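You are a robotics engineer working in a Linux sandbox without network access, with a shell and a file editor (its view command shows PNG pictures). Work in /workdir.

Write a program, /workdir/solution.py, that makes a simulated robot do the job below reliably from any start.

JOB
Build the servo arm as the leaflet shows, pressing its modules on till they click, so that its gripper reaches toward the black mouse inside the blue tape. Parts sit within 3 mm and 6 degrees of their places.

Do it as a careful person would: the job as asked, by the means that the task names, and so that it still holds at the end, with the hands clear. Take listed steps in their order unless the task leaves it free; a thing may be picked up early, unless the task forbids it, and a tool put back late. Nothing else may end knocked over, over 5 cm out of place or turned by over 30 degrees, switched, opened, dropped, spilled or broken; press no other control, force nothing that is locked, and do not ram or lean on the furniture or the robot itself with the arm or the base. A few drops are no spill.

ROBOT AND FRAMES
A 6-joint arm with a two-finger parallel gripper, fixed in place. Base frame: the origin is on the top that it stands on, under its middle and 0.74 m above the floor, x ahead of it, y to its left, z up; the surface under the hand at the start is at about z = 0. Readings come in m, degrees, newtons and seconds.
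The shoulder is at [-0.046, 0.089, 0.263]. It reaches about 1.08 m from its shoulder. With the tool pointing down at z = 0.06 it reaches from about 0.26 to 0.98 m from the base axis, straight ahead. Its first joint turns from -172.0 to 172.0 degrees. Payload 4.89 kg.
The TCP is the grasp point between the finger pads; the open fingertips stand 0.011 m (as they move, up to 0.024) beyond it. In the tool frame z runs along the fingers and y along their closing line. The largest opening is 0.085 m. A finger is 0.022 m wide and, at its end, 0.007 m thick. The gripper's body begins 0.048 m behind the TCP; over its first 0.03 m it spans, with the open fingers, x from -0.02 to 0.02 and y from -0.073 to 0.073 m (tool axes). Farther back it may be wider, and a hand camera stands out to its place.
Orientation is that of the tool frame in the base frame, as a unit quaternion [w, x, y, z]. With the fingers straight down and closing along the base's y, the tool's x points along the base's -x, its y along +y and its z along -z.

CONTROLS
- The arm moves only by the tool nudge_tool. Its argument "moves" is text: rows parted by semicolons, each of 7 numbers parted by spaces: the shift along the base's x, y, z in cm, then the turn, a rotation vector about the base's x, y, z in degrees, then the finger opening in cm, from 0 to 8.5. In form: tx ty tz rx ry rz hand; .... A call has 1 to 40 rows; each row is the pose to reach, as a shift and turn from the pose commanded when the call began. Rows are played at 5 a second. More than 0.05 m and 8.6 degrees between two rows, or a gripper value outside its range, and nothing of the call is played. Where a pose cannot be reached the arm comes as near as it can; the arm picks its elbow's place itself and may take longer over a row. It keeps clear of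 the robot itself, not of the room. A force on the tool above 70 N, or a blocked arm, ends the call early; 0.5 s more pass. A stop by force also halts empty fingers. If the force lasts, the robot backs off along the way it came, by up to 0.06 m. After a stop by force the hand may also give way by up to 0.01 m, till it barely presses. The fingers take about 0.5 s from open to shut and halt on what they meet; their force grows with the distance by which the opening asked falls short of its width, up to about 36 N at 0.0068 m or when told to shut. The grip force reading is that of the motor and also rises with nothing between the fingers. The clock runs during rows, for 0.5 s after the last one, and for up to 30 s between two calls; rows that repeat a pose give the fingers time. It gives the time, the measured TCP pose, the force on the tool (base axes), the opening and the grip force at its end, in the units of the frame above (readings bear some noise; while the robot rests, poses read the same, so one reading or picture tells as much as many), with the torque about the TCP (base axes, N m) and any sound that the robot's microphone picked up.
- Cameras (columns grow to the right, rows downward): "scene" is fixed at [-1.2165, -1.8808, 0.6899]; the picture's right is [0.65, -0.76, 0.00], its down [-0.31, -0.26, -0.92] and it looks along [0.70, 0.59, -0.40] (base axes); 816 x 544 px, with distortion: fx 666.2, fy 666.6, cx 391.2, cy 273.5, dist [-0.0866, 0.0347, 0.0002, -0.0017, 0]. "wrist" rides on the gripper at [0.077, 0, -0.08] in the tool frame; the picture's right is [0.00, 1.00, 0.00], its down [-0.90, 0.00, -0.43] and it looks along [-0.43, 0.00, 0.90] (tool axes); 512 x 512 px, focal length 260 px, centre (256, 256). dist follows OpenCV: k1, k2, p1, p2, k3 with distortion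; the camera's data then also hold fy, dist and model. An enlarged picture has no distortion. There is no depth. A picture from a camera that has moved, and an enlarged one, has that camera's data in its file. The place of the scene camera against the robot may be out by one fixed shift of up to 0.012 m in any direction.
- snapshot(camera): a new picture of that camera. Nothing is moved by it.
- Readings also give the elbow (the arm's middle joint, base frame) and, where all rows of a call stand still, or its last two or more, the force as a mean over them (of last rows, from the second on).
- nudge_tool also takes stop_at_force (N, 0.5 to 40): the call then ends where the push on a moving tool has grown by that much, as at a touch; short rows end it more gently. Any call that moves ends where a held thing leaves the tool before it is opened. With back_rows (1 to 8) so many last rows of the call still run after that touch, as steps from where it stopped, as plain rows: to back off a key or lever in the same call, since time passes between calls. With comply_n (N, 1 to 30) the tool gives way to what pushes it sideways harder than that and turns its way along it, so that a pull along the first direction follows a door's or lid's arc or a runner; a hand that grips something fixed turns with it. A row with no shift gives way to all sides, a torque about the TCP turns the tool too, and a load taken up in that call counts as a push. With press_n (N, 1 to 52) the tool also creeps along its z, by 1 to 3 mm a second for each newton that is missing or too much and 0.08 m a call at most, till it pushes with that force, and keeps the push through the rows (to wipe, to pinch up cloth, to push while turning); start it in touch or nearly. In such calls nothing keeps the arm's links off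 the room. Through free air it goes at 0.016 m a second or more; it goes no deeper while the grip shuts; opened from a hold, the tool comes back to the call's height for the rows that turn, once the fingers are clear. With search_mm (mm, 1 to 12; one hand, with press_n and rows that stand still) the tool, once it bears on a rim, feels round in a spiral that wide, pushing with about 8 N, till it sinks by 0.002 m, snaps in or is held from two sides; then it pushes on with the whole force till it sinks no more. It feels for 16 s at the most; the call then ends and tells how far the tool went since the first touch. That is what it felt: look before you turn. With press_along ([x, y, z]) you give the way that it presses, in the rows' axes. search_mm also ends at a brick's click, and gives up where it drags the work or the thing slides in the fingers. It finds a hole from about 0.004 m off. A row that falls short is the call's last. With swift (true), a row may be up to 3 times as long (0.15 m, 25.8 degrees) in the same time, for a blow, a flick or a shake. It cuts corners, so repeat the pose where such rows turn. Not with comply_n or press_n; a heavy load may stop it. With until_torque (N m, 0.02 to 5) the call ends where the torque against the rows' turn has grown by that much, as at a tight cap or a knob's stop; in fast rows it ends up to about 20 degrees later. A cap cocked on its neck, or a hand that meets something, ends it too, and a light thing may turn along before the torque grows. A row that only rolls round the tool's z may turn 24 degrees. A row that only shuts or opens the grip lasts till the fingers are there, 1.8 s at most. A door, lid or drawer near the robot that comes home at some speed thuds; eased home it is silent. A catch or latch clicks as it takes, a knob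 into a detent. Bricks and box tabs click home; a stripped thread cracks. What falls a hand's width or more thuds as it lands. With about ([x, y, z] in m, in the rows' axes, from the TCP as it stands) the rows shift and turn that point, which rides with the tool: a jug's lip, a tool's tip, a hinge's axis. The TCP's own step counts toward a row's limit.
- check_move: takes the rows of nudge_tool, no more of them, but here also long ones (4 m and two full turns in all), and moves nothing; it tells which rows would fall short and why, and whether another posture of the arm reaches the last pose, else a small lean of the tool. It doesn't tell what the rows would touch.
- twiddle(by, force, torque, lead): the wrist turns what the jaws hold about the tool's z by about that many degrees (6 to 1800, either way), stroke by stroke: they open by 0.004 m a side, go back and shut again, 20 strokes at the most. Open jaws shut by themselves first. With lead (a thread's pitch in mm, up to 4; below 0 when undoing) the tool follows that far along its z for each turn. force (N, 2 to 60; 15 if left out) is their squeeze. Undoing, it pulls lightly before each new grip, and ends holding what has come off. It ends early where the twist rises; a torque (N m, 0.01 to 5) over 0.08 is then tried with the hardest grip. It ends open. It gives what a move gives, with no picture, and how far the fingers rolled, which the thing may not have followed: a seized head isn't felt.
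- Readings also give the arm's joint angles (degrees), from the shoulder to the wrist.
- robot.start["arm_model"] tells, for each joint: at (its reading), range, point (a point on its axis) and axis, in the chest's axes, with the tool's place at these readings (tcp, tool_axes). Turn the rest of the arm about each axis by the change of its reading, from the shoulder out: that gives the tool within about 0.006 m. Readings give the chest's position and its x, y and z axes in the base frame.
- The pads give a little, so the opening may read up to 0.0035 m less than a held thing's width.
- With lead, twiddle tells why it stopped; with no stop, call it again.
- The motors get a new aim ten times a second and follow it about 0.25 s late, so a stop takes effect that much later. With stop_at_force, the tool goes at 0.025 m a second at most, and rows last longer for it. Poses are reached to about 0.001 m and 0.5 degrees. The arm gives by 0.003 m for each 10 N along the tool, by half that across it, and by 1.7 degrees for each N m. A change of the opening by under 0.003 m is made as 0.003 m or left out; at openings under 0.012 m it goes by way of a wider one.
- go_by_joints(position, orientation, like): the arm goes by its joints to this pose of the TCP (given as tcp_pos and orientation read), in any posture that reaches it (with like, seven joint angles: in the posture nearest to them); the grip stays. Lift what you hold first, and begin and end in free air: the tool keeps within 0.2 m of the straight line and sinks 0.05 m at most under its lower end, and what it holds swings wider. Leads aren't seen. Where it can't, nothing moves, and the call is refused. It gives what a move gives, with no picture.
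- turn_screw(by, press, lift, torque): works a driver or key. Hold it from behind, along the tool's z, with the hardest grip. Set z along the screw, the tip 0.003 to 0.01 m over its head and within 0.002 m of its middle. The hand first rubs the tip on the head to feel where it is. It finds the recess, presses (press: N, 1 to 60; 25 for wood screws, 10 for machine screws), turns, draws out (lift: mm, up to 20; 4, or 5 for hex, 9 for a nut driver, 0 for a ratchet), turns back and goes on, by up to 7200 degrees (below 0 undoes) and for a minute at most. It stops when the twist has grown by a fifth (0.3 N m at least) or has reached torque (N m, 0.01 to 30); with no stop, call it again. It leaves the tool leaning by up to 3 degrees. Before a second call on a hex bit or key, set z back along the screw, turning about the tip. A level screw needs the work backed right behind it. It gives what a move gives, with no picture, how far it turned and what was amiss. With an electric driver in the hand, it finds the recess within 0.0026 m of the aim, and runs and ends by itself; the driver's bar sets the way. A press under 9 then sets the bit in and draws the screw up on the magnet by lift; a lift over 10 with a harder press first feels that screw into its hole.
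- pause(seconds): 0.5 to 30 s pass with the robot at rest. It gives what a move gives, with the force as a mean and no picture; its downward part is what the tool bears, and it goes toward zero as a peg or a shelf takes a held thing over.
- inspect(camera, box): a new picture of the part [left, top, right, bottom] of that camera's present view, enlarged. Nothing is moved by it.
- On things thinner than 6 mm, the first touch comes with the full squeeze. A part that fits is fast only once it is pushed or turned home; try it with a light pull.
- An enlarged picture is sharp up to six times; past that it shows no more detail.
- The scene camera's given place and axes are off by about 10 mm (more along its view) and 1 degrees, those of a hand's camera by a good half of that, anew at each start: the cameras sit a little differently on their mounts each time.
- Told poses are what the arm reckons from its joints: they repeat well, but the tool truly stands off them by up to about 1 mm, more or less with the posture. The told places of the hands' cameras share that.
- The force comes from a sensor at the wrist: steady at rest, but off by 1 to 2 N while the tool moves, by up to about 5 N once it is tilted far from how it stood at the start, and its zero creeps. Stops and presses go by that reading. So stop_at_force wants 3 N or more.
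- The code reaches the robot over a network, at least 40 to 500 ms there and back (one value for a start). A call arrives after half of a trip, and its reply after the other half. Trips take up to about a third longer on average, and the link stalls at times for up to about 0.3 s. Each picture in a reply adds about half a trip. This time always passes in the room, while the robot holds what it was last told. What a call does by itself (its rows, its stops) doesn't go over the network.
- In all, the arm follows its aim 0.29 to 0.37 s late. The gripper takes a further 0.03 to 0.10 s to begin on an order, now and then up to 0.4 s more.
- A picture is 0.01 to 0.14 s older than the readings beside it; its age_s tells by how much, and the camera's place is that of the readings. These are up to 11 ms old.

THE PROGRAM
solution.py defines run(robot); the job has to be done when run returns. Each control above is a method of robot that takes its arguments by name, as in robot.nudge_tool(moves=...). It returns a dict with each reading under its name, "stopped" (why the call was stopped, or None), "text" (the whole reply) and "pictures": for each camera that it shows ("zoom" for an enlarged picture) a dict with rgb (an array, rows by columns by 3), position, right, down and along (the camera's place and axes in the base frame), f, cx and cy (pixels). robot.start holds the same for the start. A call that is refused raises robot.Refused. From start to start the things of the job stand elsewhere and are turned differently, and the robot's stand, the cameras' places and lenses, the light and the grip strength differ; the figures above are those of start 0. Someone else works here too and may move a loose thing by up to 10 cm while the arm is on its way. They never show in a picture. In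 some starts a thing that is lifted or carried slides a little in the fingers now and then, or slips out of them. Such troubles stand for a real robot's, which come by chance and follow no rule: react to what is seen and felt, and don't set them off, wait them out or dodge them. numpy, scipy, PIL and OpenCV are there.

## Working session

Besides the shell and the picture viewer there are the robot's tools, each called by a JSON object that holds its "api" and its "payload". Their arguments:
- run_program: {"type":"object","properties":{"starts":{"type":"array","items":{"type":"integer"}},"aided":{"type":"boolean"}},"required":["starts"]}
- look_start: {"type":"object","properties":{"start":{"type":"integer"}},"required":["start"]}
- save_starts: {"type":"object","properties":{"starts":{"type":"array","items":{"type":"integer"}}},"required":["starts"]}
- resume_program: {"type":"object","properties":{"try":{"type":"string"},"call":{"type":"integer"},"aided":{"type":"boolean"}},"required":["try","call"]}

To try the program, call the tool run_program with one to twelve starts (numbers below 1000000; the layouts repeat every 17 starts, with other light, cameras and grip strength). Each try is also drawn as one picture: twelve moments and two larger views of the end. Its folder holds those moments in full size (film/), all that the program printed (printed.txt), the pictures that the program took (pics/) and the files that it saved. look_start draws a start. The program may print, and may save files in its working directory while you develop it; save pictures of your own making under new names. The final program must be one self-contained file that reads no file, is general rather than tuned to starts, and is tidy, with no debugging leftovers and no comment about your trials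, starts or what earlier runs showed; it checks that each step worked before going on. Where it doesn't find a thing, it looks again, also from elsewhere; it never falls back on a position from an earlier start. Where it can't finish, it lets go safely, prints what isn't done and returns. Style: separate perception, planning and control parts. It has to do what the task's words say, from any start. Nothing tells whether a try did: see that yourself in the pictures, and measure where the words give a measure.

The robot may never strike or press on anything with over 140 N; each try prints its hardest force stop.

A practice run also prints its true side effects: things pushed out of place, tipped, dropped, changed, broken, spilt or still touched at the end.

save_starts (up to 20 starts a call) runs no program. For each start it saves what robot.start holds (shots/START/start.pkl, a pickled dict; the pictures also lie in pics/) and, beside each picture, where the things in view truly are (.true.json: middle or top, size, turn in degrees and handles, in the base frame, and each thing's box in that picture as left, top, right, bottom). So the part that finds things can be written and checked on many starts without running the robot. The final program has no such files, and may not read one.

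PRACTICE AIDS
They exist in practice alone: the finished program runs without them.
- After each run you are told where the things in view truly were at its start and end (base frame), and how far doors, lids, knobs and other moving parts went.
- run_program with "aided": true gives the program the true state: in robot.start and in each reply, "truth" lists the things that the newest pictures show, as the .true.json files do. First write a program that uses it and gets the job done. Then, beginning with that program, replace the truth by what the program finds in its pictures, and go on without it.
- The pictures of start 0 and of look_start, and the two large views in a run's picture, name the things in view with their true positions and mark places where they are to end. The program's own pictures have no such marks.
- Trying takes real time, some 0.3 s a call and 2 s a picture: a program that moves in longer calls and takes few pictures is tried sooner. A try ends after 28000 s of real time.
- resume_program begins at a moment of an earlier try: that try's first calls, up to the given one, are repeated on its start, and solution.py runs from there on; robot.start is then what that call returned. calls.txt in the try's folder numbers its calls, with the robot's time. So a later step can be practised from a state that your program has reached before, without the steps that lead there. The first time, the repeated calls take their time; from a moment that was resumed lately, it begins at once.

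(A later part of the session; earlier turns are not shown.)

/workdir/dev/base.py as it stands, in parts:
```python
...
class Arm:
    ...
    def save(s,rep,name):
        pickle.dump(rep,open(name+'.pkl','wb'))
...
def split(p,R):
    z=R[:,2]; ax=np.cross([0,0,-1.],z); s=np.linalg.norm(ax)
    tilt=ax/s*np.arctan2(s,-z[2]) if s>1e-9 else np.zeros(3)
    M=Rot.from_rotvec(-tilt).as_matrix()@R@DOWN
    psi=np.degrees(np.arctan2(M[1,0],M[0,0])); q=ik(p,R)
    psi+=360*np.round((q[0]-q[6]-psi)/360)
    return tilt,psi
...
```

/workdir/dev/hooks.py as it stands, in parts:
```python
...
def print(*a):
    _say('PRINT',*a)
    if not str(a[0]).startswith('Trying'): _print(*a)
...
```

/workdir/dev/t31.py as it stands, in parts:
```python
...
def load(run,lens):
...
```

{"api": "run_program", "payload": {"starts": [7009,7010,7011,7012,7013,7014,7015,7016]}}

```text
start 7009: the program ran to its end; ended at 840 s after 493 calls; force stops 0; side effects: none; picture: runs/059_start7009/film.png
truly, at the start (base frame, m): arm battery middle [0.351, 0.317, 0.013], turned 138.0 degrees; black mouse middle [0.56, 0.429, 0.016], turned -2.0 degrees; servo controller middle [0.456, 0.371, 0.012], turned -103.0 degrees; red stop button middle [0.367, 0.398, 0.013], turned -102.0 degrees; base servo middle [0.861, 0.395, 0.024], turned 48.0 degrees; turntable middle [0.685, 0.107, 0.012], turned 67.0 degrees; shoulder servo middle [0.842, 0.162, 0.024], turned 7.0 degrees; upper arm link middle [1.022, 0.118, 0.039], turned -159.0 degrees; blue elbow servo middle [0.939, 0.06, 0.024], turned -101.0 degrees; forearm tube middle [0.733, 0.435, 0.013], turned -14.0 degrees; counterweight middle [0.983, 0.32, 0.008], turned 32.0 degrees; wrist servo middle [0.6,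 0.109, 0.033], turned -68.0 degrees; small gripper middle [0.262, 0.219, 0.06], turned -134.0 degrees; white camera middle [0.43, 0.269, 0.013], turned -66.0 degrees; green terminal block middle [0.197, 0.355, 0.011], turned 0.0 degrees; green terminal block middle [0.143, 0.38, 0.011], turned 0.0 degrees
truly, at the end (base frame, m): arm battery middle [0.651, 0.222, 0.029], turned 0.0 degrees; black mouse middle [0.57, 0.306, 0.03], turned 0.0 degrees; servo controller middle [0.733, 0.222, 0.029], turned 0.0 degrees; red stop button middle [0.57, 0.222, 0.03], turned -90.0 degrees; base servo middle [0.72, 0.305, 0.04], turned 0.0 degrees; turntable middle [0.73, 0.305, 0.066], turned 0.0 degrees; shoulder servo middle [0.738, 0.305, 0.091], turned 0.0 degrees; upper arm link middle [0.73, 0.305, 0.144], turned 180.0 degrees; blue elbow servo middle [0.737, 0.305, 0.197], turned 0.0 degrees; forearm tube middle [0.691, 0.305, 0.223], turned 0.0 degrees; counterweight middle [0.76, 0.305, 0.234], turned 0.0 degrees; wrist servo middle [0.595, 0.304, 0.215], turned 0.0 degrees; small gripper middle [0.57, 0.305, 0.162], turned 180.0 degrees; white camera middle [0.595, 0.305, 0.251], turned 0.0 degrees; arm base board middle [0.655, 0.27, 0.019], turned 0.0 degrees
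The servo arm is built.

start 7010: the program ran to its end; ended at 974 s after 562 calls; force stops 0; side effects: none; picture: runs/059_start7010/film.png
truly, at the start (base frame, m): arm battery middle [0.381, -0.338, 0.013], turned -105.0 degrees; black mouse middle [0.543, -0.425, 0.016], turned -167.0 degrees; servo controller middle [0.312, -0.11, 0.012], turned 140.0 degrees; red stop button middle [0.647, -0.057, 0.013], turned -117.0 degrees; base servo middle [0.866, -0.428, 0.024], turned -135.0 degrees; turntable middle [0.867, -0.536, 0.012], turned -59.0 degrees; shoulder servo middle [0.862, -0.641, 0.024], turned -26.0 degrees; upper arm link middle [0.647, -0.579, 0.039], turned -76.0 degrees; blue elbow servo middle [0.978, -0.333, 0.024], turned -172.0 degrees; forearm tube middle [0.734, -0.147, 0.013], turned -53.0 degrees; counterweight middle [0.664, -0.468, 0.008], turned -176.0 degrees; small gripper middle [0.556, -0.095, 0.06], turned -41.0 degrees; white camera middle [0.473, -0.161, 0.013], turned -171.0 degrees; arm base board middle [0.654, -0.272, 0.019], turned -45.0 degrees
truly, at the end (base frame, m): arm battery middle [0.617, -0.303, 0.029], turned -45.0 degrees; black mouse middle [0.619, -0.188, 0.03], turned -44.0 degrees; servo controller middle [0.676, -0.361, 0.029], turned -45.0 degrees; red stop button middle [0.56, -0.246, 0.03], turned -134.0 degrees; base servo middle [0.725, -0.293, 0.04], turned -45.0 degrees; turntable middle [0.732, -0.301, 0.066], turned -45.0 degrees; shoulder servo middle [0.737, -0.306, 0.091], turned -45.0 degrees; upper arm link middle [0.732, -0.3, 0.144], turned -45.0 degrees; blue elbow servo middle [0.737, -0.306, 0.197], turned -45.0 degrees; forearm tube middle [0.704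, -0.273, 0.223], turned -45.0 degrees; counterweight middle [0.753, -0.321, 0.234], turned -45.0 degrees; wrist servo middle [0.636, -0.205, 0.215], turned -45.0 degrees; small gripper middle [0.619, -0.187, 0.162], turned -45.0 degrees; white camera middle [0.636, -0.204, 0.251], turned -45.0 degrees; arm base board middle [0.654, -0.272, 0.019], turned -45.0 degrees
Trying again: the part slipped out of the fingers.
Trying again: the part slipped out of the fingers.
The servo arm is built.

start 7011: the program ran to its end; ended at 901 s after 498 calls; force stops 0; side effects: none; picture: runs/059_start7011/film.png
truly, at the start (base frame, m): arm battery middle [0.489, -0.156, 0.013], turned 115.0 degrees; black mouse middle [0.626, -0.173, 0.016], turned -21.0 degrees; servo controller middle [0.434, -0.094, 0.012], turned -150.0 degrees; base servo middle [0.795, -0.557, 0.024], turned 155.0 degrees; turntable middle [0.581, -0.584, 0.012], turned 2.0 degrees; shoulder servo middle [0.959, -0.428, 0.024], turned 71.0 degrees; upper arm link middle [0.875, -0.421, 0.039], turned -140.0 degrees; blue elbow servo middle [0.911, -0.601, 0.024], turned 67.0 degrees; forearm tube middle [0.777, -0.34, 0.013], turned -31.0 degrees; counterweight middle [0.729, -0.746, 0.008], turned -131.0 degrees; wrist servo middle [0.388, -0.014, 0.033], turned -112.0 degrees; small gripper middle [0.294, -0.301, 0.06], turned -112.0 degrees; white camera middle [0.525, -0.499, 0.013], turned -16.0 degrees; wooden gripper stand middle [0.332, -0.17, 0.047], turned -45.0 degrees
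truly, at the end (base frame, m): arm battery middle [0.546, -0.374, 0.029], turned -45.0 degrees; black mouse middle [0.548, -0.259, 0.03], turned -45.0 degrees; servo controller middle [0.605, -0.432, 0.029], turned -45.0 degrees; red stop button middle [0.49, -0.317, 0.03], turned -44.0 degrees; base servo middle [0.654, -0.364, 0.04], turned -45.0 degrees; turntable middle [0.661, -0.371, 0.066], turned -45.0 degrees; shoulder servo middle [0.667, -0.377, 0.091], turned -45.0 degrees; upper arm link middle [0.661, -0.371, 0.144], turned 135.0 degrees; blue elbow servo middle [0.666, -0.376, 0.197], turned -45.0 degrees; forearm tube middle [0.634, -0.343, 0.223], turned -45.0 degrees; counterweight middle [0.682, -0.392, 0.234], turned -45.0 degrees; wrist servo middle [0.566, -0.276, 0.215], turned -45.0 degrees; small gripper middle [0.549, -0.257, 0.162], turned -45.0 degrees; white camera middle [0.566, -0.275, 0.251], turned -45.0 degrees; arm base board middle [0.584, -0.343, 0.019], turned -45.0 degrees
The servo arm is built.

start 7012: the program ran to its end; ended at 893 s after 518 calls; force stops 0; side effects: none; picture: runs/059_start7012/film.png
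truly, at the start (base frame, m): black mouse middle [0.305, 0.387, 0.016], turned 79.0 degrees; servo controller middle [0.427, 0.057, 0.012], turned 163.0 degrees; red stop button middle [0.49, 0.399, 0.013], turned -53.0 degrees; base servo middle [0.856, 0.021, 0.024], turned 149.0 degrees; turntable middle [0.849, 0.341, 0.012], turned -121.0 degrees; shoulder servo middle [0.795, 0.182, 0.024], turned 127.0 degrees; upper arm link middle [0.597, 0.081, 0.039], turned 61.0 degrees; blue elbow servo middle [1.016, 0.311, 0.024], turned 7.0 degrees; forearm tube middle [0.671, 0.431, 0.013], turned 0.0 degrees; counterweight middle [0.823, 0.091, 0.008], turned -120.0 degrees; wrist servo middle [0.295, 0.11, 0.033], turned 67.0 degrees; small gripper middle [0.418, 0.178, 0.06], turned 87.0 degrees; white camera middle [0.613, 0.141, 0.013], turned -105.0 degrees; arm base board middle [0.605, 0.27, 0.019], turned 0.0 degrees; arm leaflet middle [0.592, 0.578, 0.133], turned -3.0 degrees; wooden gripper stand middle [0.305, 0.215, 0.047], turned 0.0 degrees
truly, at the end (base frame, m): arm battery middle [0.6, 0.221, 0.029], turned 0.0 degrees; black mouse middle [0.52, 0.305, 0.03], turned 0.0 degrees; servo controller middle [0.683, 0.222, 0.029], turned 0.0 degrees; red stop button middle [0.52, 0.222, 0.03], turned -90.0 degrees; turntable middle [0.68, 0.305, 0.066], turned 180.0 degrees; shoulder servo middle [0.687, 0.305, 0.091], turned 0.0 degrees; upper arm link middle [0.68, 0.305, 0.144], turned 0.0 degrees; blue elbow servo middle [0.687, 0.305, 0.197], turned 0.0 degrees; forearm tube middle [0.64, 0.305, 0.223], turned 0.0 degrees; counterweight middle [0.709, 0.305, 0.234], turned 0.0 degrees; wrist servo middle [0.544, 0.304, 0.215], turned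 0.0 degrees; small gripper middle [0.52, 0.305, 0.162], turned 180.0 degrees; white camera middle [0.544, 0.305, 0.251], turned 0.0 degrees; arm base board middle [0.605, 0.27, 0.019], turned 0.0 degrees; arm leaflet middle [0.592, 0.578, 0.133], turned -3.0 degrees
Trying again: the stop button has tilted in the fingers.
The servo arm is built.

start 7013: the program ran to its end; ended at 907 s after 528 calls; force stops 0; side effects: none; picture: runs/059_start7013/film.png
truly, at the start (base frame, m): arm battery middle [0.49, -0.046, 0.013], turned -57.0 degrees; black mouse middle [0.601, -0.16, 0.016], turned -48.0 degrees; servo controller middle [0.407, -0.131, 0.012], turned -117.0 degrees; red stop button middle [0.481, 0.034, 0.013], turned -75.0 degrees; base servo middle [0.619, -0.605, 0.024], turned -173.0 degrees; turntable middle [0.703, -0.572, 0.012], turned 95.0 degrees; shoulder servo middle [0.761, -0.666, 0.024], turned -67.0 degrees; upper arm link middle [0.854, -0.571, 0.039], turned 158.0 degrees; blue elbow servo middle [0.845, -0.418, 0.024], turned 53.0 degrees; forearm tube middle [0.776, -0.293, 0.013], turned -50.0 degrees; counterweight middle [0.685, -0.212, 0.008], turned -25.0 degrees; wrist servo middle [0.381, 0.011, 0.033], turned 143.0 degrees; small gripper middle [0.215, -0.215, 0.06], turned 156.0 degrees; white camera middle [0.488, -0.135, 0.013], turned 141.0 degrees; wooden gripper stand middle [0.332, -0.17, 0.047], turned -45.0 degrees; arm base board middle [0.583, -0.343, 0.019], turned -45.0 degrees
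truly, at the end (base frame, m): arm battery middle [0.546, -0.373, 0.029], turned -45.0 degrees; black mouse middle [0.548, -0.258, 0.03], turned -45.0 degrees; servo controller middle [0.605, -0.432, 0.029], turned -45.0 degrees; red stop button middle [0.49, -0.317, 0.03], turned -134.0 degrees; base servo middle [0.654, -0.364, 0.04], turned -45.0 degrees; turntable middle [0.661, -0.371, 0.066], turned 135.0 degrees; shoulder servo middle [0.667, -0.377, 0.091], turned -45.0 degrees; upper arm link middle [0.661, -0.371, 0.144], turned 135.0 degrees; blue elbow servo middle [0.666, -0.376, 0.197], turned -45.0 degrees; forearm tube middle [0.633, -0.343, 0.223], turned -45.0 degrees; counterweight middle [0.682, -0.392, 0.234], turned -46.0 degrees; wrist servo middle [0.565, -0.276, 0.215], turned -45.0 degrees; small gripper middle [0.548, -0.258, 0.162], turned 135.0 degrees; white camera middle [0.565, -0.275, 0.251], turned -45.0 degrees; arm base board middle [0.584, -0.343, 0.019], turned -45.0 degrees
The servo arm is built.

start 7014: the program ran to its end; ended at 933 s after 479 calls; force stops 0; side effects: none; picture: runs/059_start7014/film.png
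truly, at the start (base frame, m): arm battery middle [0.293, 0.443, 0.013], turned 94.0 degrees; black mouse middle [0.362, 0.345, 0.016], turned -89.0 degrees; servo controller middle [0.183, 0.346, 0.012], turned 103.0 degrees; red stop button middle [0.453, -0.015, 0.013], turned -76.0 degrees; base servo middle [0.528, 0.091, 0.024], turned -122.0 degrees; turntable middle [0.632, 0.032, 0.012], turned -180.0 degrees; shoulder servo middle [0.664, -0.041, 0.024], turned -32.0 degrees; upper arm link middle [0.895, 0.273, 0.039], turned -144.0 degrees; blue elbow servo middle [0.83, 0.181, 0.024], turned 173.0 degrees; forearm tube middle [0.664, 0.379, 0.013], turned 1.0 degrees; counterweight middle [0.851, 0.338, 0.008], turned -25.0 degrees; wrist servo middle [0.18, 0.213, 0.033], turned -74.0 degrees; small gripper middle [0.361, -0.047, 0.06], turned -2.0 degrees; white camera middle [0.286, 0.364, 0.013], turned 10.0 degrees; arm base board middle [0.555, 0.22, 0.019], turned 0.0 degrees; wooden gripper stand middle [0.255, 0.165, 0.047], turned 0.0 degrees
truly, at the end (base frame, m): arm battery middle [0.55, 0.172, 0.029], turned 0.0 degrees; black mouse middle [0.47, 0.255, 0.03], turned 0.0 degrees; servo controller middle [0.633, 0.172, 0.029], turned 0.0 degrees; red stop button middle [0.47, 0.172, 0.03], turned -88.0 degrees; base servo middle [0.62, 0.255, 0.04], turned 0.0 degrees; turntable middle [0.63, 0.255, 0.066], turned -180.0 degrees; shoulder servo middle [0.637, 0.255, 0.091], turned 0.0 degrees; upper arm link middle [0.63, 0.255, 0.144], turned 180.0 degrees; blue elbow servo middle [0.637, 0.255, 0.197], turned 0.0 degrees; forearm tube middle [0.59, 0.255, 0.223], turned 0.0 degrees; counterweight middle [0.659, 0.255, 0.234],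 turned 0.0 degrees; wrist servo middle [0.494, 0.254, 0.215], turned 0.0 degrees; small gripper middle [0.47, 0.255, 0.162], turned 0.0 degrees; white camera middle [0.494, 0.255, 0.251], turned 0.0 degrees; arm base board middle [0.555, 0.22, 0.019], turned 0.0 degrees; arm leaflet middle [0.563, 0.532, 0.133], turned 2.0 degrees
Trying again: the fingers did not close on the forearm.
The servo arm is built.

start 7015: the program ran to its end; ended at 1148 s after 557 calls; force stops 0; side effects: none; picture: runs/059_start7015/film.png
truly, at the start (base frame, m): arm battery middle [0.472, -0.138, 0.013], turned 134.0 degrees; black mouse middle [0.692, -0.19, 0.016], turned 128.0 degrees; servo controller middle [0.4, -0.367, 0.012], turned -164.0 degrees; red stop button middle [0.498, -0.021, 0.013], turned -105.0 degrees; base servo middle [0.584, -0.628, 0.024], turned 116.0 degrees; turntable middle [0.92, -0.562, 0.012], turned 50.0 degrees; shoulder servo middle [0.863, -0.668, 0.024], turned -36.0 degrees; upper arm link middle [0.529, -0.426, 0.039], turned 23.0 degrees; blue elbow servo middle [1.027, -0.373, 0.024], turned 12.0 degrees; forearm tube middle [0.798, -0.308, 0.013], turned -47.0 degrees; counterweight middle [0.72, -0.567, 0.008], turned -59.0 degrees; wrist servo middle [0.546, -0.078, 0.033], turned 85.0 degrees; white camera middle [0.505, -0.201, 0.013], turned 151.0 degrees; arm leaflet middle [0.872, -0.145, 0.133], turned -42.0 degrees; board leaflet middle [0.413, 0.335, 0.133], turned -45.0 degrees; wooden gripper stand middle [0.403, -0.17, 0.047], turned -45.0 degrees
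truly, at the end (base frame, m): arm battery middle [0.617, -0.373, 0.029], turned -45.0 degrees; black mouse middle [0.619, -0.258, 0.03], turned -45.0 degrees; servo controller middle [0.676, -0.432, 0.029], turned -45.0 degrees; red stop button middle [0.561, -0.317, 0.03], turned -134.0 degrees; base servo middle [0.725, -0.364, 0.04], turned -45.0 degrees; turntable middle [0.732, -0.371, 0.066], turned 135.0 degrees; shoulder servo middle [0.738, -0.376, 0.091], turned -45.0 degrees; upper arm link middle [0.732, -0.371, 0.144], turned -45.0 degrees; blue elbow servo middle [0.737, -0.376, 0.197], turned -45.0 degrees; forearm tube middle [0.704, -0.343, 0.223], turned -45.0 degrees; counterweight middle [0.753, -0.392, 0.234], turned -45.0 degrees; wrist servo middle [0.636, -0.276, 0.215], turned -45.0 degrees; small gripper middle [0.619, -0.258, 0.162], turned -45.0 degrees; white camera middle [0.636, -0.275, 0.251], turned -45.0 degrees; arm base board middle [0.655, -0.343, 0.019], turned -45.0 degrees
The servo arm is built.

start 7016: the program ran to its end; ended at 888 s after 500 calls; force stops 0; side effects: none; picture: runs/059_start7016/film.png
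truly, at the start (base frame, m): arm battery middle [0.446, 0.255, 0.013], turned 81.0 degrees; black mouse middle [0.517, 0.419, 0.016], turned -1.0 degrees; servo controller middle [0.31, 0.312, 0.012], turned 42.0 degrees; red stop button middle [0.411, 0.553, 0.013], turned -1.0 degrees; base servo middle [0.604, 0.11, 0.024], turned -33.0 degrees; turntable middle [0.95, 0.163, 0.012], turned 40.0 degrees; shoulder servo middle [0.939, 0.273, 0.024], turned -79.0 degrees; upper arm link middle [0.844, 0.251, 0.039], turned 41.0 degrees; blue elbow servo middle [0.94, 0.389, 0.024], turned -40.0 degrees; forearm tube middle [0.775, 0.417, 0.013], turned -7.0 degrees; counterweight middle [0.88, 0.324, 0.008], turned 70.0 degrees; wrist servo middle [0.38, 0.14, 0.033], turned 33.0 degrees; small gripper middle [0.318, 0.421, 0.06], turned 114.0 degrees; white camera middle [0.383, 0.421, 0.013], turned -161.0 degrees; wooden gripper stand middle [0.355, 0.215, 0.047], turned 0.0 degrees; purple motor driver middle [0.195, 0.195, 0.011], turned 0.0 degrees
truly, at the end (base frame, m): arm battery middle [0.65, 0.222, 0.029], turned 0.0 degrees; black mouse middle [0.57, 0.305, 0.03], turned 0.0 degrees; servo controller middle [0.733, 0.222, 0.029], turned 0.0 degrees; red stop button middle [0.57, 0.222, 0.03], turned 1.0 degrees; base servo middle [0.72, 0.305, 0.04], turned 0.0 degrees; turntable middle [0.73, 0.305, 0.066], turned 0.0 degrees; shoulder servo middle [0.738, 0.305, 0.091], turned 0.0 degrees; upper arm link middle [0.73, 0.305, 0.144], turned 0.0 degrees; blue elbow servo middle [0.737, 0.305, 0.197], turned -1.0 degrees; forearm tube middle [0.69, 0.305, 0.223], turned 0.0 degrees; counterweight middle [0.759, 0.305, 0.234], turned -1.0 degrees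; wrist servo middle [0.595, 0.305, 0.215], turned 0.0 degrees; small gripper middle [0.57, 0.306, 0.162], turned 0.0 degrees; white camera middle [0.594, 0.306, 0.251], turned 0.0 degrees; arm base board middle [0.655, 0.27, 0.019], turned 0.0 degrees; arm leaflet middle [0.673, 0.574, 0.133], turned 4.0 degrees
The servo arm is built.
```

View /workdir/runs/059_start7016/film.png

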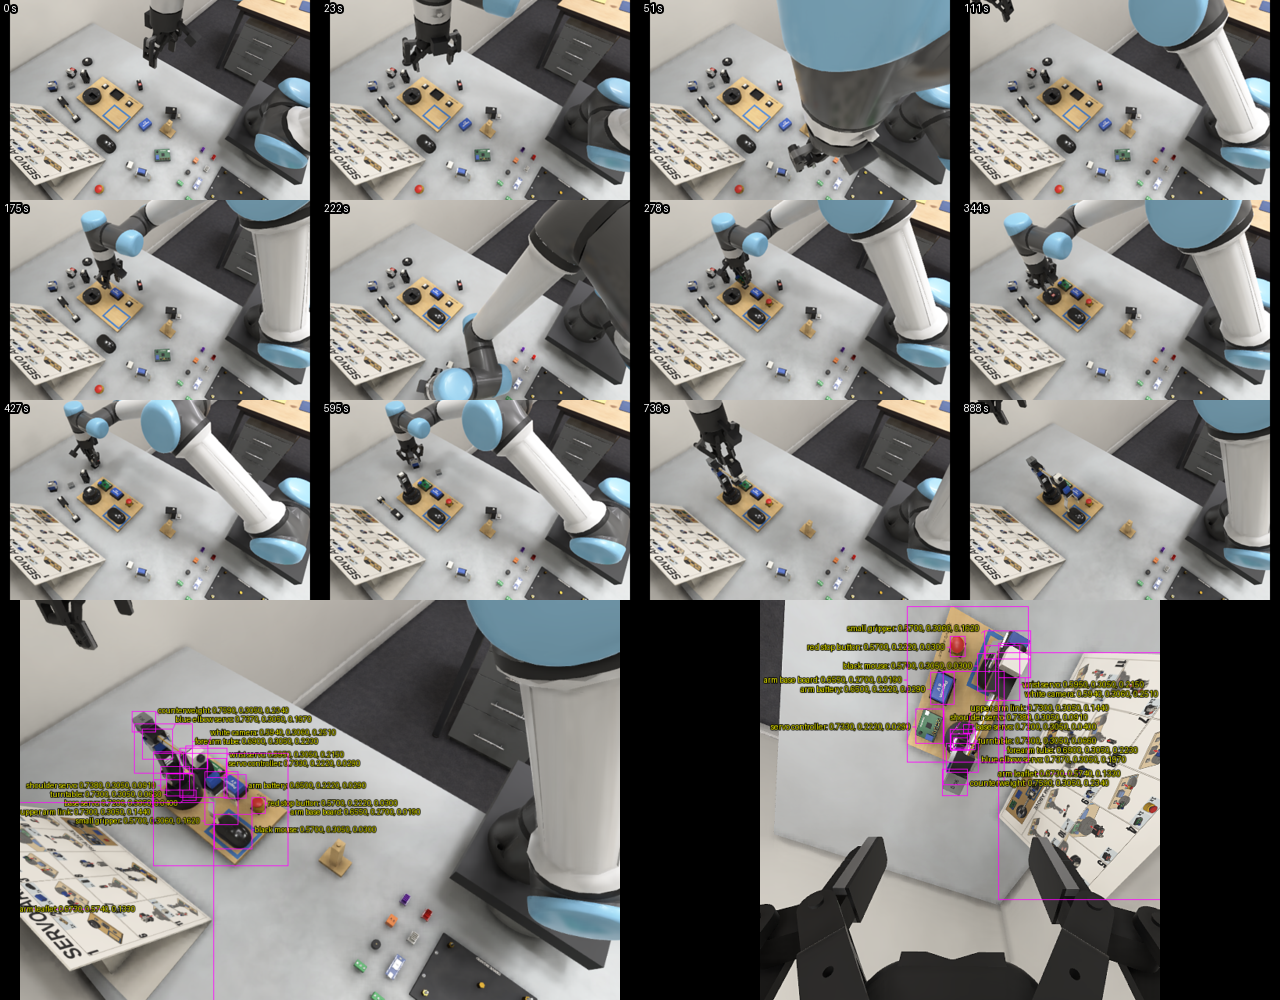

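{"api": "run_program", "payload": {"starts": [8000,8001,8002,8003,8004,8005,8006,8007,8008]}}

```text
start 8000: the program ran to its end; ended at 893 s after 436 calls; force stops 0; side effects: none; picture: runs/060_start8000/film.png
truly, at the start (base frame, m): black mouse middle [0.362, 0.345, 0.016], turned -89.0 degrees; servo controller middle [0.183, 0.346, 0.012], turned 103.0 degrees; red stop button middle [0.453, -0.015, 0.013], turned -76.0 degrees; base servo middle [0.528, 0.091, 0.024], turned -122.0 degrees; turntable middle [0.632, 0.032, 0.012], turned -180.0 degrees; shoulder servo middle [0.664, -0.041, 0.024], turned -32.0 degrees; upper arm link middle [0.895, 0.273, 0.039], turned -144.0 degrees; blue elbow servo middle [0.83, 0.181, 0.024], turned 173.0 degrees; forearm tube middle [0.664, 0.379, 0.013], turned 1.0 degrees; counterweight middle [0.851, 0.338, 0.008], turned -25.0 degrees; small gripper middle [0.361, -0.047, 0.06], turned -2.0 degrees; arm base board middle [0.555, 0.22, 0.019], turned 0.0 degrees; wooden gripper stand middle [0.255, 0.165, 0.047], turned 0.0 degrees; arm leaflet middle [0.563, 0.532, 0.133], turned 2.0 degrees
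truly, at the end (base frame, m): arm battery middle [0.55, 0.172, 0.029], turned 0.0 degrees; black mouse middle [0.47, 0.255, 0.03], turned 0.0 degrees; servo controller middle [0.633, 0.172, 0.029], turned 0.0 degrees; red stop button middle [0.47, 0.172, 0.03], turned -89.0 degrees; base servo middle [0.62, 0.255, 0.04], turned 0.0 degrees; turntable middle [0.63, 0.255, 0.066], turned 180.0 degrees; shoulder servo middle [0.638, 0.255, 0.091], turned 0.0 degrees; upper arm link middle [0.63, 0.255, 0.144], turned 180.0 degrees; blue elbow servo middle [0.637, 0.255, 0.197], turned 0.0 degrees; forearm tube middle [0.591, 0.255, 0.223], turned 0.0 degrees; counterweight middle [0.659, 0.255, 0.234], turned 0.0 degrees; wrist servo middle [0.495, 0.254, 0.215], turned 0.0 degrees; small gripper middle [0.47, 0.255, 0.162], turned 0.0 degrees; white camera middle [0.494, 0.255, 0.251], turned 0.0 degrees; arm base board middle [0.555, 0.22, 0.019], turned 0.0 degrees
The servo arm is built.

start 8001: the program ran to its end; ended at 904 s after 532 calls; force stops 0; side effects: none; picture: runs/060_start8001/film.png
truly, at the start (base frame, m): arm battery middle [0.472, -0.138, 0.013], turned 134.0 degrees; black mouse middle [0.692, -0.19, 0.016], turned 128.0 degrees; servo controller middle [0.4, -0.367, 0.012], turned -164.0 degrees; red stop button middle [0.498, -0.021, 0.013], turned -105.0 degrees; base servo middle [0.584, -0.628, 0.024], turned 116.0 degrees; turntable middle [0.92, -0.562, 0.012], turned 50.0 degrees; shoulder servo middle [0.863, -0.668, 0.024], turned -36.0 degrees; upper arm link middle [0.529, -0.426, 0.039], turned 23.0 degrees; blue elbow servo middle [1.027, -0.373, 0.024], turned 12.0 degrees; forearm tube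 middle [0.798, -0.308, 0.013], turned -47.0 degrees; counterweight middle [0.72, -0.567, 0.008], turned -59.0 degrees; wrist servo middle [0.546, -0.078, 0.033], turned 85.0 degrees; small gripper middle [0.339, -0.086, 0.06], turned -60.0 degrees; white camera middle [0.505, -0.201, 0.013], turned 151.0 degrees; wooden gripper stand middle [0.403, -0.17, 0.047], turned -45.0 degrees; purple motor driver middle [0.276, -0.071, 0.011], turned -45.0 degrees
truly, at the end (base frame, m): arm battery middle [0.617, -0.373, 0.029], turned -45.0 degrees; black mouse middle [0.619, -0.258, 0.03], turned -45.0 degrees; servo controller middle [0.675, -0.432, 0.029], turned -45.0 degrees; red stop button middle [0.56, -0.317, 0.03], turned -133.0 degrees; base servo middle [0.725, -0.364, 0.04], turned -45.0 degrees; turntable middle [0.732, -0.371, 0.066], turned 135.0 degrees; shoulder servo middle [0.737, -0.377, 0.091], turned -45.0 degrees; upper arm link middle [0.732, -0.371, 0.144], turned -45.0 degrees; blue elbow servo middle [0.737, -0.376, 0.197], turned -45.0 degrees; forearm tube middle [0.704, -0.343, 0.223], turned -45.0 degrees; counterweight middle [0.752, -0.392, 0.234], turned -45.0 degrees; wrist servo middle [0.636, -0.276, 0.215], turned -45.0 degrees; small gripper middle [0.619, -0.257, 0.162], turned -45.0 degrees; white camera middle [0.636, -0.275, 0.251], turned -45.0 degrees; arm base board middle [0.654, -0.343, 0.019], turned -45.0 degrees; arm leaflet middle [0.872, -0.145, 0.133], turned -42.0 degrees
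The servo arm is built.

start 8002: the program ran to its end; ended at 821 s after 519 calls; force stops 0; side effects: none; picture: runs/060_start8002/film.png
truly, at the start (base frame, m): arm battery middle [0.446, 0.255, 0.013], turned 81.0 degrees; black mouse middle [0.518, 0.419, 0.016], turned -1.0 degrees; servo controller middle [0.31, 0.312, 0.012], turned 42.0 degrees; red stop button middle [0.411, 0.552, 0.013], turned -1.0 degrees; base servo middle [0.604, 0.11, 0.024], turned -33.0 degrees; turntable middle [0.951, 0.163, 0.012], turned 40.0 degrees; shoulder servo middle [0.939, 0.273, 0.024], turned -79.0 degrees; upper arm link middle [0.845, 0.251, 0.039], turned 41.0 degrees; blue elbow servo middle [0.94, 0.389, 0.024], turned -40.0 degrees; forearm tube middle [0.775, 0.417, 0.013], turned -7.0 degrees; counterweight middle [0.88, 0.324, 0.008], turned 70.0 degrees; wrist servo middle [0.38, 0.139, 0.033], turned 33.0 degrees; small gripper middle [0.318, 0.421, 0.06], turned 114.0 degrees; white camera middle [0.383, 0.421, 0.013], turned -161.0 degrees; board leaflet middle [0.005, 0.579, 0.133], turned 0.0 degrees; green terminal block middle [0.143, 0.38, 0.011], turned 0.0 degrees
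truly, at the end (base frame, m): arm battery middle [0.651, 0.222, 0.029], turned 0.0 degrees; black mouse middle [0.57, 0.305, 0.03], turned 0.0 degrees; servo controller middle [0.733, 0.222, 0.029], turned 0.0 degrees; red stop button middle [0.57, 0.222, 0.03], turned 0.0 degrees; base servo middle [0.72, 0.305, 0.04], turned 0.0 degrees; turntable middle [0.73, 0.305, 0.066], turned 0.0 degrees; shoulder servo middle [0.738, 0.305, 0.091], turned 0.0 degrees; upper arm link middle [0.73, 0.305, 0.144], turned 0.0 degrees; blue elbow servo middle [0.737, 0.305, 0.197], turned 0.0 degrees; forearm tube middle [0.691, 0.305, 0.223], turned 0.0 degrees; counterweight middle [0.76, 0.305, 0.234], turned 0.0 degrees; wrist servo middle [0.595, 0.304, 0.215], turned 0.0 degrees; small gripper middle [0.57, 0.304, 0.162], turned 0.0 degrees; white camera middle [0.595, 0.305, 0.251], turned 0.0 degrees; arm base board middle [0.655, 0.27, 0.019], turned 0.0 degrees
The servo arm is built.

start 8003: the program ran to its end; ended at 900 s after 447 calls; force stops 0; side effects: none; picture: runs/060_start8003/film.png
truly, at the start (base frame, m): arm battery middle [0.199, 0.3, 0.013], turned -48.0 degrees; black mouse middle [0.523, 0.409, 0.016], turned 18.0 degrees; servo controller middle [0.173, 0.165, 0.012], turned 70.0 degrees; red stop button middle [0.193, 0.468, 0.013], turned -104.0 degrees; base servo middle [0.771, 0.411, 0.024], turned 123.0 degrees; turntable middle [0.779, 0.172, 0.012], turned -49.0 degrees; shoulder servo middle [0.864, 0.082, 0.024], turned 27.0 degrees; upper arm link middle [0.924, 0.25, 0.039], turned 18.0 degrees; blue elbow servo middle [0.786, 0.329, 0.024], turned 8.0 degrees; forearm tube middle [0.869, 0.466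, 0.013], turned -91.0 degrees; counterweight middle [0.87, 0.299, 0.008], turned -4.0 degrees; wrist servo middle [0.341, 0.329, 0.033], turned 157.0 degrees; small gripper middle [0.471, 0.14, 0.06], turned -79.0 degrees; white camera middle [0.266, 0.352, 0.013], turned -137.0 degrees; arm leaflet middle [0.565, 0.584, 0.133], turned -1.0 degrees; wooden gripper stand middle [0.255, 0.215, 0.047], turned 0.0 degrees
truly, at the end (base frame, m): arm battery middle [0.55, 0.222, 0.029], turned 0.0 degrees; black mouse middle [0.471, 0.305, 0.03], turned -1.0 degrees; servo controller middle [0.633, 0.222, 0.029], turned 0.0 degrees; red stop button middle [0.47, 0.222, 0.03], turned -178.0 degrees; base servo middle [0.62, 0.305, 0.04], turned 0.0 degrees; turntable middle [0.63, 0.305, 0.066], turned 0.0 degrees; shoulder servo middle [0.638, 0.305, 0.091], turned 0.0 degrees; upper arm link middle [0.63, 0.305, 0.144], turned 0.0 degrees; blue elbow servo middle [0.637, 0.305, 0.197], turned 0.0 degrees; forearm tube middle [0.591, 0.305, 0.223], turned 0.0 degrees; counterweight middle [0.66, 0.305, 0.234], turned 0.0 degrees; wrist servo middle [0.495, 0.303, 0.215], turned 0.0 degrees; small gripper middle [0.47, 0.304, 0.162], turned 0.0 degrees; white camera middle [0.495, 0.304, 0.251], turned 1.0 degrees; arm base board middle [0.555, 0.27, 0.019], turned 0.0 degrees
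Trying again: the part slipped out of the fingers.
Trying again: the part slipped out of the fingers.
The servo arm is built.

start 8004: the program ran to its end; ended at 1656 s after 736 calls; force stops 0; side effects: none; picture: runs/060_start8004/film.png
truly, at the start (base frame, m): arm battery middle [0.386, 0.363, 0.013], turned 78.0 degrees; black mouse middle [0.371, 0.131, 0.016], turned 11.0 degrees; red stop button middle [0.443, 0.417, 0.013], turned -17.0 degrees; base servo middle [0.913, 0.376, 0.024], turned 66.0 degrees; turntable middle [0.77, 0.003, 0.012], turned 125.0 degrees; shoulder servo middle [0.939, 0.3, 0.024], turned -138.0 degrees; upper arm link middle [0.713, 0.135, 0.039], turned -50.0 degrees; blue elbow servo middle [1.012, 0.141, 0.024], turned 149.0 degrees; forearm tube middle [0.641, 0.43, 0.013], turned -5.0 degrees; wrist servo middle [0.479, 0.113, 0.033], turned -20.0 degrees; small gripper middle [0.308, 0.455, 0.06], turned 30.0 degrees; white camera middle [0.366, 0.263, 0.013], turned 180.0 degrees; arm base board middle [0.605, 0.27, 0.019], turned 0.0 degrees; wooden gripper stand middle [0.305, 0.215, 0.047], turned 0.0 degrees; arm leaflet middle [0.605, 0.579, 0.133], turned 0.0 degrees
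truly, at the end (base frame, m): arm battery middle [0.6, 0.222, 0.029], turned 0.0 degrees; black mouse middle [0.52, 0.305, 0.03], turned 0.0 degrees; servo controller middle [0.683, 0.222, 0.029], turned 0.0 degrees; red stop button middle [0.52, 0.222, 0.03], turned -92.0 degrees; base servo middle [0.67, 0.305, 0.04], turned 0.0 degrees; turntable middle [0.68, 0.305, 0.066], turned -180.0 degrees; shoulder servo middle [0.687, 0.305, 0.091], turned 0.0 degrees; upper arm link middle [0.68, 0.305, 0.144], turned 0.0 degrees; blue elbow servo middle [0.687, 0.305, 0.197], turned 0.0 degrees; forearm tube middle [0.858, 0.28, 0.014], turned 33.0 degrees; counterweight middle [0.851, 0.446, 0.008], turned -79.0 degrees; wrist servo middle [0.479, 0.113, 0.033], turned -20.0 degrees; small gripper middle [0.308, 0.455, 0.06], turned 30.0 degrees; arm base board middle [0.605, 0.27, 0.019], turned 0.0 degrees; arm leaflet middle [0.605, 0.579, 0.133], turned 0.0 degrees
Trying again: the part slipped out of the fingers.
Trying again: the stop button has tilted in the fingers.
Trying again: the part slipped out of the fingers.
Trying again: the part slipped out of the fingers.
Not built in: forearm, counterweight, wrist servo, gripper, camera

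start 8005: the program ran to its end; ended at 851 s after 500 calls; force stops 0; side effects: none; picture: runs/060_start8005/film.png
truly, at the start (base frame, m): arm battery middle [0.225, 0.432, 0.013], turned -52.0 degrees; black mouse middle [0.469, 0.091, 0.016], turned -177.0 degrees; servo controller middle [0.332, 0.15, 0.012], turned 82.0 degrees; red stop button middle [0.382, 0.428, 0.013], turned -42.0 degrees; base servo middle [0.581, 0.133, 0.024], turned 56.0 degrees; turntable middle [0.977, 0.248, 0.012], turned 168.0 degrees; shoulder servo middle [0.754, 0.035, 0.024], turned -77.0 degrees; upper arm link middle [0.765, 0.519, 0.039], turned -67.0 degrees; blue elbow servo middle [0.873, 0.361, 0.024], turned -19.0 degrees; forearm tube middle [0.661, 0.392, 0.013], turned -3.0 degrees; counterweight middle [0.83, 0.209, 0.008], turned 120.0 degrees; wrist servo middle [0.338, 0.319, 0.033], turned -13.0 degrees; small gripper middle [0.168, 0.356, 0.06], turned 52.0 degrees; white camera middle [0.257, 0.373, 0.013], turned 8.0 degrees; board leaflet middle [-0.095, 0.579, 0.133], turned 0.0 degrees; green terminal block middle [0.043, 0.38, 0.011], turned 0.0 degrees
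truly, at the end (base frame, m): arm battery middle [0.55, 0.222, 0.029], turned 0.0 degrees; black mouse middle [0.471, 0.305, 0.03], turned -1.0 degrees; servo controller middle [0.633, 0.222, 0.029], turned 0.0 degrees; red stop button middle [0.47, 0.222, 0.03], turned -91.0 degrees; base servo middle [0.62, 0.305, 0.04], turned 0.0 degrees; turntable middle [0.63, 0.305, 0.066], turned 180.0 degrees; shoulder servo middle [0.638, 0.305, 0.091], turned 0.0 degrees; upper arm link middle [0.63, 0.305, 0.144], turned -1.0 degrees; blue elbow servo middle [0.637, 0.305, 0.197], turned 0.0 degrees; forearm tube middle [0.591, 0.305, 0.223], turned 0.0 degrees; counterweight middle [0.66, 0.305, 0.234], turned 0.0 degrees; wrist servo middle [0.495, 0.304, 0.215], turned 0.0 degrees; small gripper middle [0.47, 0.305, 0.162], turned 0.0 degrees; white camera middle [0.494, 0.305, 0.251], turned 0.0 degrees; arm base board middle [0.555, 0.27, 0.019], turned 0.0 degrees
Trying again: the fingers did not close on the battery.
The servo arm is built.

start 8006: the program ran to its end; ended at 772 s after 462 calls; force stops 0; side effects: none; picture: runs/060_start8006/film.png
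truly, at the start (base frame, m): arm battery middle [0.45, 0.035, 0.013], turned -97.0 degrees; black mouse middle [0.355, 0.271, 0.016], turned -55.0 degrees; servo controller middle [0.23, 0.252, 0.012], turned -69.0 degrees; red stop button middle [0.58, 0.028, 0.013], turned 40.0 degrees; base servo middle [0.654, 0.052, 0.024], turned 127.0 degrees; turntable middle [0.759, 0.051, 0.012], turned 174.0 degrees; shoulder servo middle [0.845, 0.271, 0.024], turned -71.0 degrees; upper arm link middle [0.872, 0.368, 0.039], turned -121.0 degrees; blue elbow servo middle [0.927, 0.217, 0.024], turned 156.0 degrees; forearm tube middle [0.588, 0.383, 0.013], turned -14.0 degrees; counterweight middle [1.045, 0.226, 0.008], turned -120.0 degrees; wrist servo middle [0.424, 0.384, 0.033], turned 20.0 degrees; small gripper middle [0.253, 0.366, 0.06], turned -171.0 degrees; white camera middle [0.429, 0.188, 0.013], turned 98.0 degrees; arm base board middle [0.605, 0.22, 0.019], turned 0.0 degrees; wooden gripper stand middle [0.305, 0.165, 0.047], turned 0.0 degrees
truly, at the end (base frame, m): arm battery middle [0.601, 0.173, 0.029], turned 0.0 degrees; black mouse middle [0.52, 0.255, 0.03], turned 0.0 degrees; servo controller middle [0.683, 0.172, 0.029], turned 0.0 degrees; red stop button middle [0.52, 0.172, 0.03], turned -1.0 degrees; base servo middle [0.67, 0.255, 0.04], turned 0.0 degrees; turntable middle [0.68, 0.255, 0.066], turned 179.0 degrees; shoulder servo middle [0.688, 0.255, 0.091], turned -1.0 degrees; upper arm link middle [0.68, 0.255, 0.144], turned 179.0 degrees; blue elbow servo middle [0.687, 0.255, 0.197], turned 0.0 degrees; forearm tube middle [0.641, 0.255, 0.223], turned 0.0 degrees; counterweight middle [0.71, 0.255, 0.234], turned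 0.0 degrees; wrist servo middle [0.545, 0.254, 0.215], turned 0.0 degrees; small gripper middle [0.52, 0.255, 0.162], turned -180.0 degrees; white camera middle [0.544, 0.255, 0.251], turned 0.0 degrees; arm base board middle [0.605, 0.22, 0.019], turned 0.0 degrees
The servo arm is built.

start 8007: the program ran to its end; ended at 894 s after 464 calls; force stops 0; side effects: none; picture: runs/060_start8007/film.png
truly, at the start (base frame, m): arm battery middle [0.376, 0.408, 0.013], turned -5.0 degrees; black mouse middle [0.585, 0.326, 0.016], turned -173.0 degrees; servo controller middle [0.394, -0.067, 0.012], turned 57.0 degrees; red stop button middle [0.328, 0.253, 0.013], turned -172.0 degrees; base servo middle [0.847, 0.147, 0.024], turned 128.0 degrees; turntable middle [1.055, 0.096, 0.012], turned -108.0 degrees; shoulder servo middle [0.916, 0.137, 0.024], turned -169.0 degrees; upper arm link middle [0.785, 0.046, 0.039], turned -89.0 degrees; blue elbow servo middle [0.932, -0.028, 0.024], turned 68.0 degrees; forearm tube middle [0.798, 0.327, 0.013], turned 1.0 degrees; counterweight middle [0.867, 0.215, 0.008], turned 36.0 degrees; wrist servo middle [0.597, -0.066, 0.033], turned -27.0 degrees; small gripper middle [0.643, 0.016, 0.06], turned 55.0 degrees; white camera middle [0.382, 0.253, 0.013], turned -61.0 degrees; green terminal block middle [0.197, 0.255, 0.011], turned 0.0 degrees; round buzzer middle [0.195, 0.205, 0.009], turned 0.0 degrees
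truly, at the end (base frame, m): arm battery middle [0.65, 0.122, 0.029], turned 0.0 degrees; black mouse middle [0.571, 0.205, 0.03], turned 0.0 degrees; servo controller middle [0.733, 0.122, 0.029], turned 0.0 degrees; red stop button middle [0.57, 0.122, 0.03], turned 179.0 degrees; base servo middle [0.72, 0.205, 0.04], turned 0.0 degrees; turntable middle [0.73, 0.205, 0.066], turned -179.0 degrees; shoulder servo middle [0.738, 0.205, 0.091], turned 0.0 degrees; upper arm link middle [0.73, 0.205, 0.144], turned 0.0 degrees; blue elbow servo middle [0.737, 0.205, 0.197], turned 0.0 degrees; forearm tube middle [0.691, 0.205, 0.223], turned 0.0 degrees; counterweight middle [0.76, 0.205, 0.234], turned 0.0 degrees; wrist servo middle [0.595, 0.204, 0.215], turned 0.0 degrees; small gripper middle [0.57, 0.205, 0.162], turned 0.0 degrees; white camera middle [0.595, 0.205, 0.251], turned 0.0 degrees; arm base board middle [0.655, 0.17, 0.019], turned 0.0 degrees
The servo arm is built.

start 8008: the program ran to its end; ended at 1066 s after 548 calls; force stops 0; side effects: none; picture: runs/060_start8008/film.png
truly, at the start (base frame, m): arm battery middle [0.355, 0.308, 0.013], turned -16.0 degrees; black mouse middle [0.446, 0.368, 0.016], turned -79.0 degrees; servo controller middle [0.598, -0.013, 0.012], turned -92.0 degrees; base servo middle [0.84, 0.347, 0.024], turned -35.0 degrees; turntable middle [0.678, 0.063, 0.012], turned -68.0 degrees; shoulder servo middle [0.835, 0.282, 0.024], turned -173.0 degrees; upper arm link middle [0.856, 0.214, 0.039], turned -116.0 degrees; blue elbow servo middle [1.001, 0.217, 0.024], turned 151.0 degrees; forearm tube middle [0.63, 0.391, 0.013], turned 10.0 degrees; counterweight middle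 [0.789, 0.147, 0.008], turned -133.0 degrees; small gripper middle [0.414, 0.118, 0.06], turned -131.0 degrees; arm base board middle [0.605, 0.22, 0.019], turned 0.0 degrees; wooden gripper stand middle [0.305, 0.165, 0.047], turned 0.0 degrees
truly, at the end (base frame, m): arm battery middle [0.6, 0.172, 0.029], turned 0.0 degrees; black mouse middle [0.52, 0.255, 0.03], turned 0.0 degrees; servo controller middle [0.683, 0.172, 0.029], turned 0.0 degrees; red stop button middle [0.52, 0.172, 0.03], turned -91.0 degrees; base servo middle [0.67, 0.255, 0.04], turned 0.0 degrees; turntable middle [0.68, 0.255, 0.066], turned 0.0 degrees; shoulder servo middle [0.688, 0.255, 0.091], turned 0.0 degrees; upper arm link middle [0.68, 0.255, 0.144], turned 0.0 degrees; blue elbow servo middle [0.687, 0.255, 0.197], turned 0.0 degrees; forearm tube middle [0.641, 0.255, 0.223], turned 1.0 degrees; counterweight middle [0.71, 0.255, 0.234], turned 0.0 degrees; wrist servo middle [0.545, 0.253, 0.215], turned 0.0 degrees; small gripper middle [0.52, 0.254, 0.162], turned -180.0 degrees; white camera middle [0.544, 0.254, 0.251], turned 0.0 degrees; arm base board middle [0.605, 0.22, 0.019], turned 0.0 degrees
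Trying again: the part slipped out of the fingers.
Trying again: the part slipped out of the fingers.
Trying again: the part slipped out of the fingers.
The servo arm is built.
```

```bash
cd /workdir; cat > dev/mont.py <<'E'
import sys,json,glob
from PIL import Image, ImageDraw
run,a,b=sys.argv[1],int(sys.argv[2]),int(sys.argv[3]); W=int(sys.argv[4]) if len(sys.argv)>4 else 200
fs=[f for f in sorted(glob.glob(f'runs/{run}/pics/*.png'),key=lambda f:int(f.split('/')[-1].split('_')[0])) if a<=int(f.split('/')[-1].split('_')[0])<=b]
n=1400//W
im=Image.new('RGB',(W*n,W*((len(fs)+n-1)//n)))
for i,f in enumerate(fs):
    p=Image.open(f).convert('RGB').resize((W,W)); j=json.load(open(f[:-4]+'.json'))
    ImageDraw.Draw(p).text((3,3),f.split('/')[-1].split('_')[0]+' '+str([round(v,2) for v in j['position']]),fill=(255,0,0))
    im.paste(p,(W*(i%n),W*(i//n)))
im.save('dev/o.png'); print(len(fs))
E
ls runs/060_start8004/pics | grep -v json | tail -3; python dev/mont.py 060_start8004 560 900 175
```

```text
787_zoom.png
790_zoom.png
793_zoom.png
61
```

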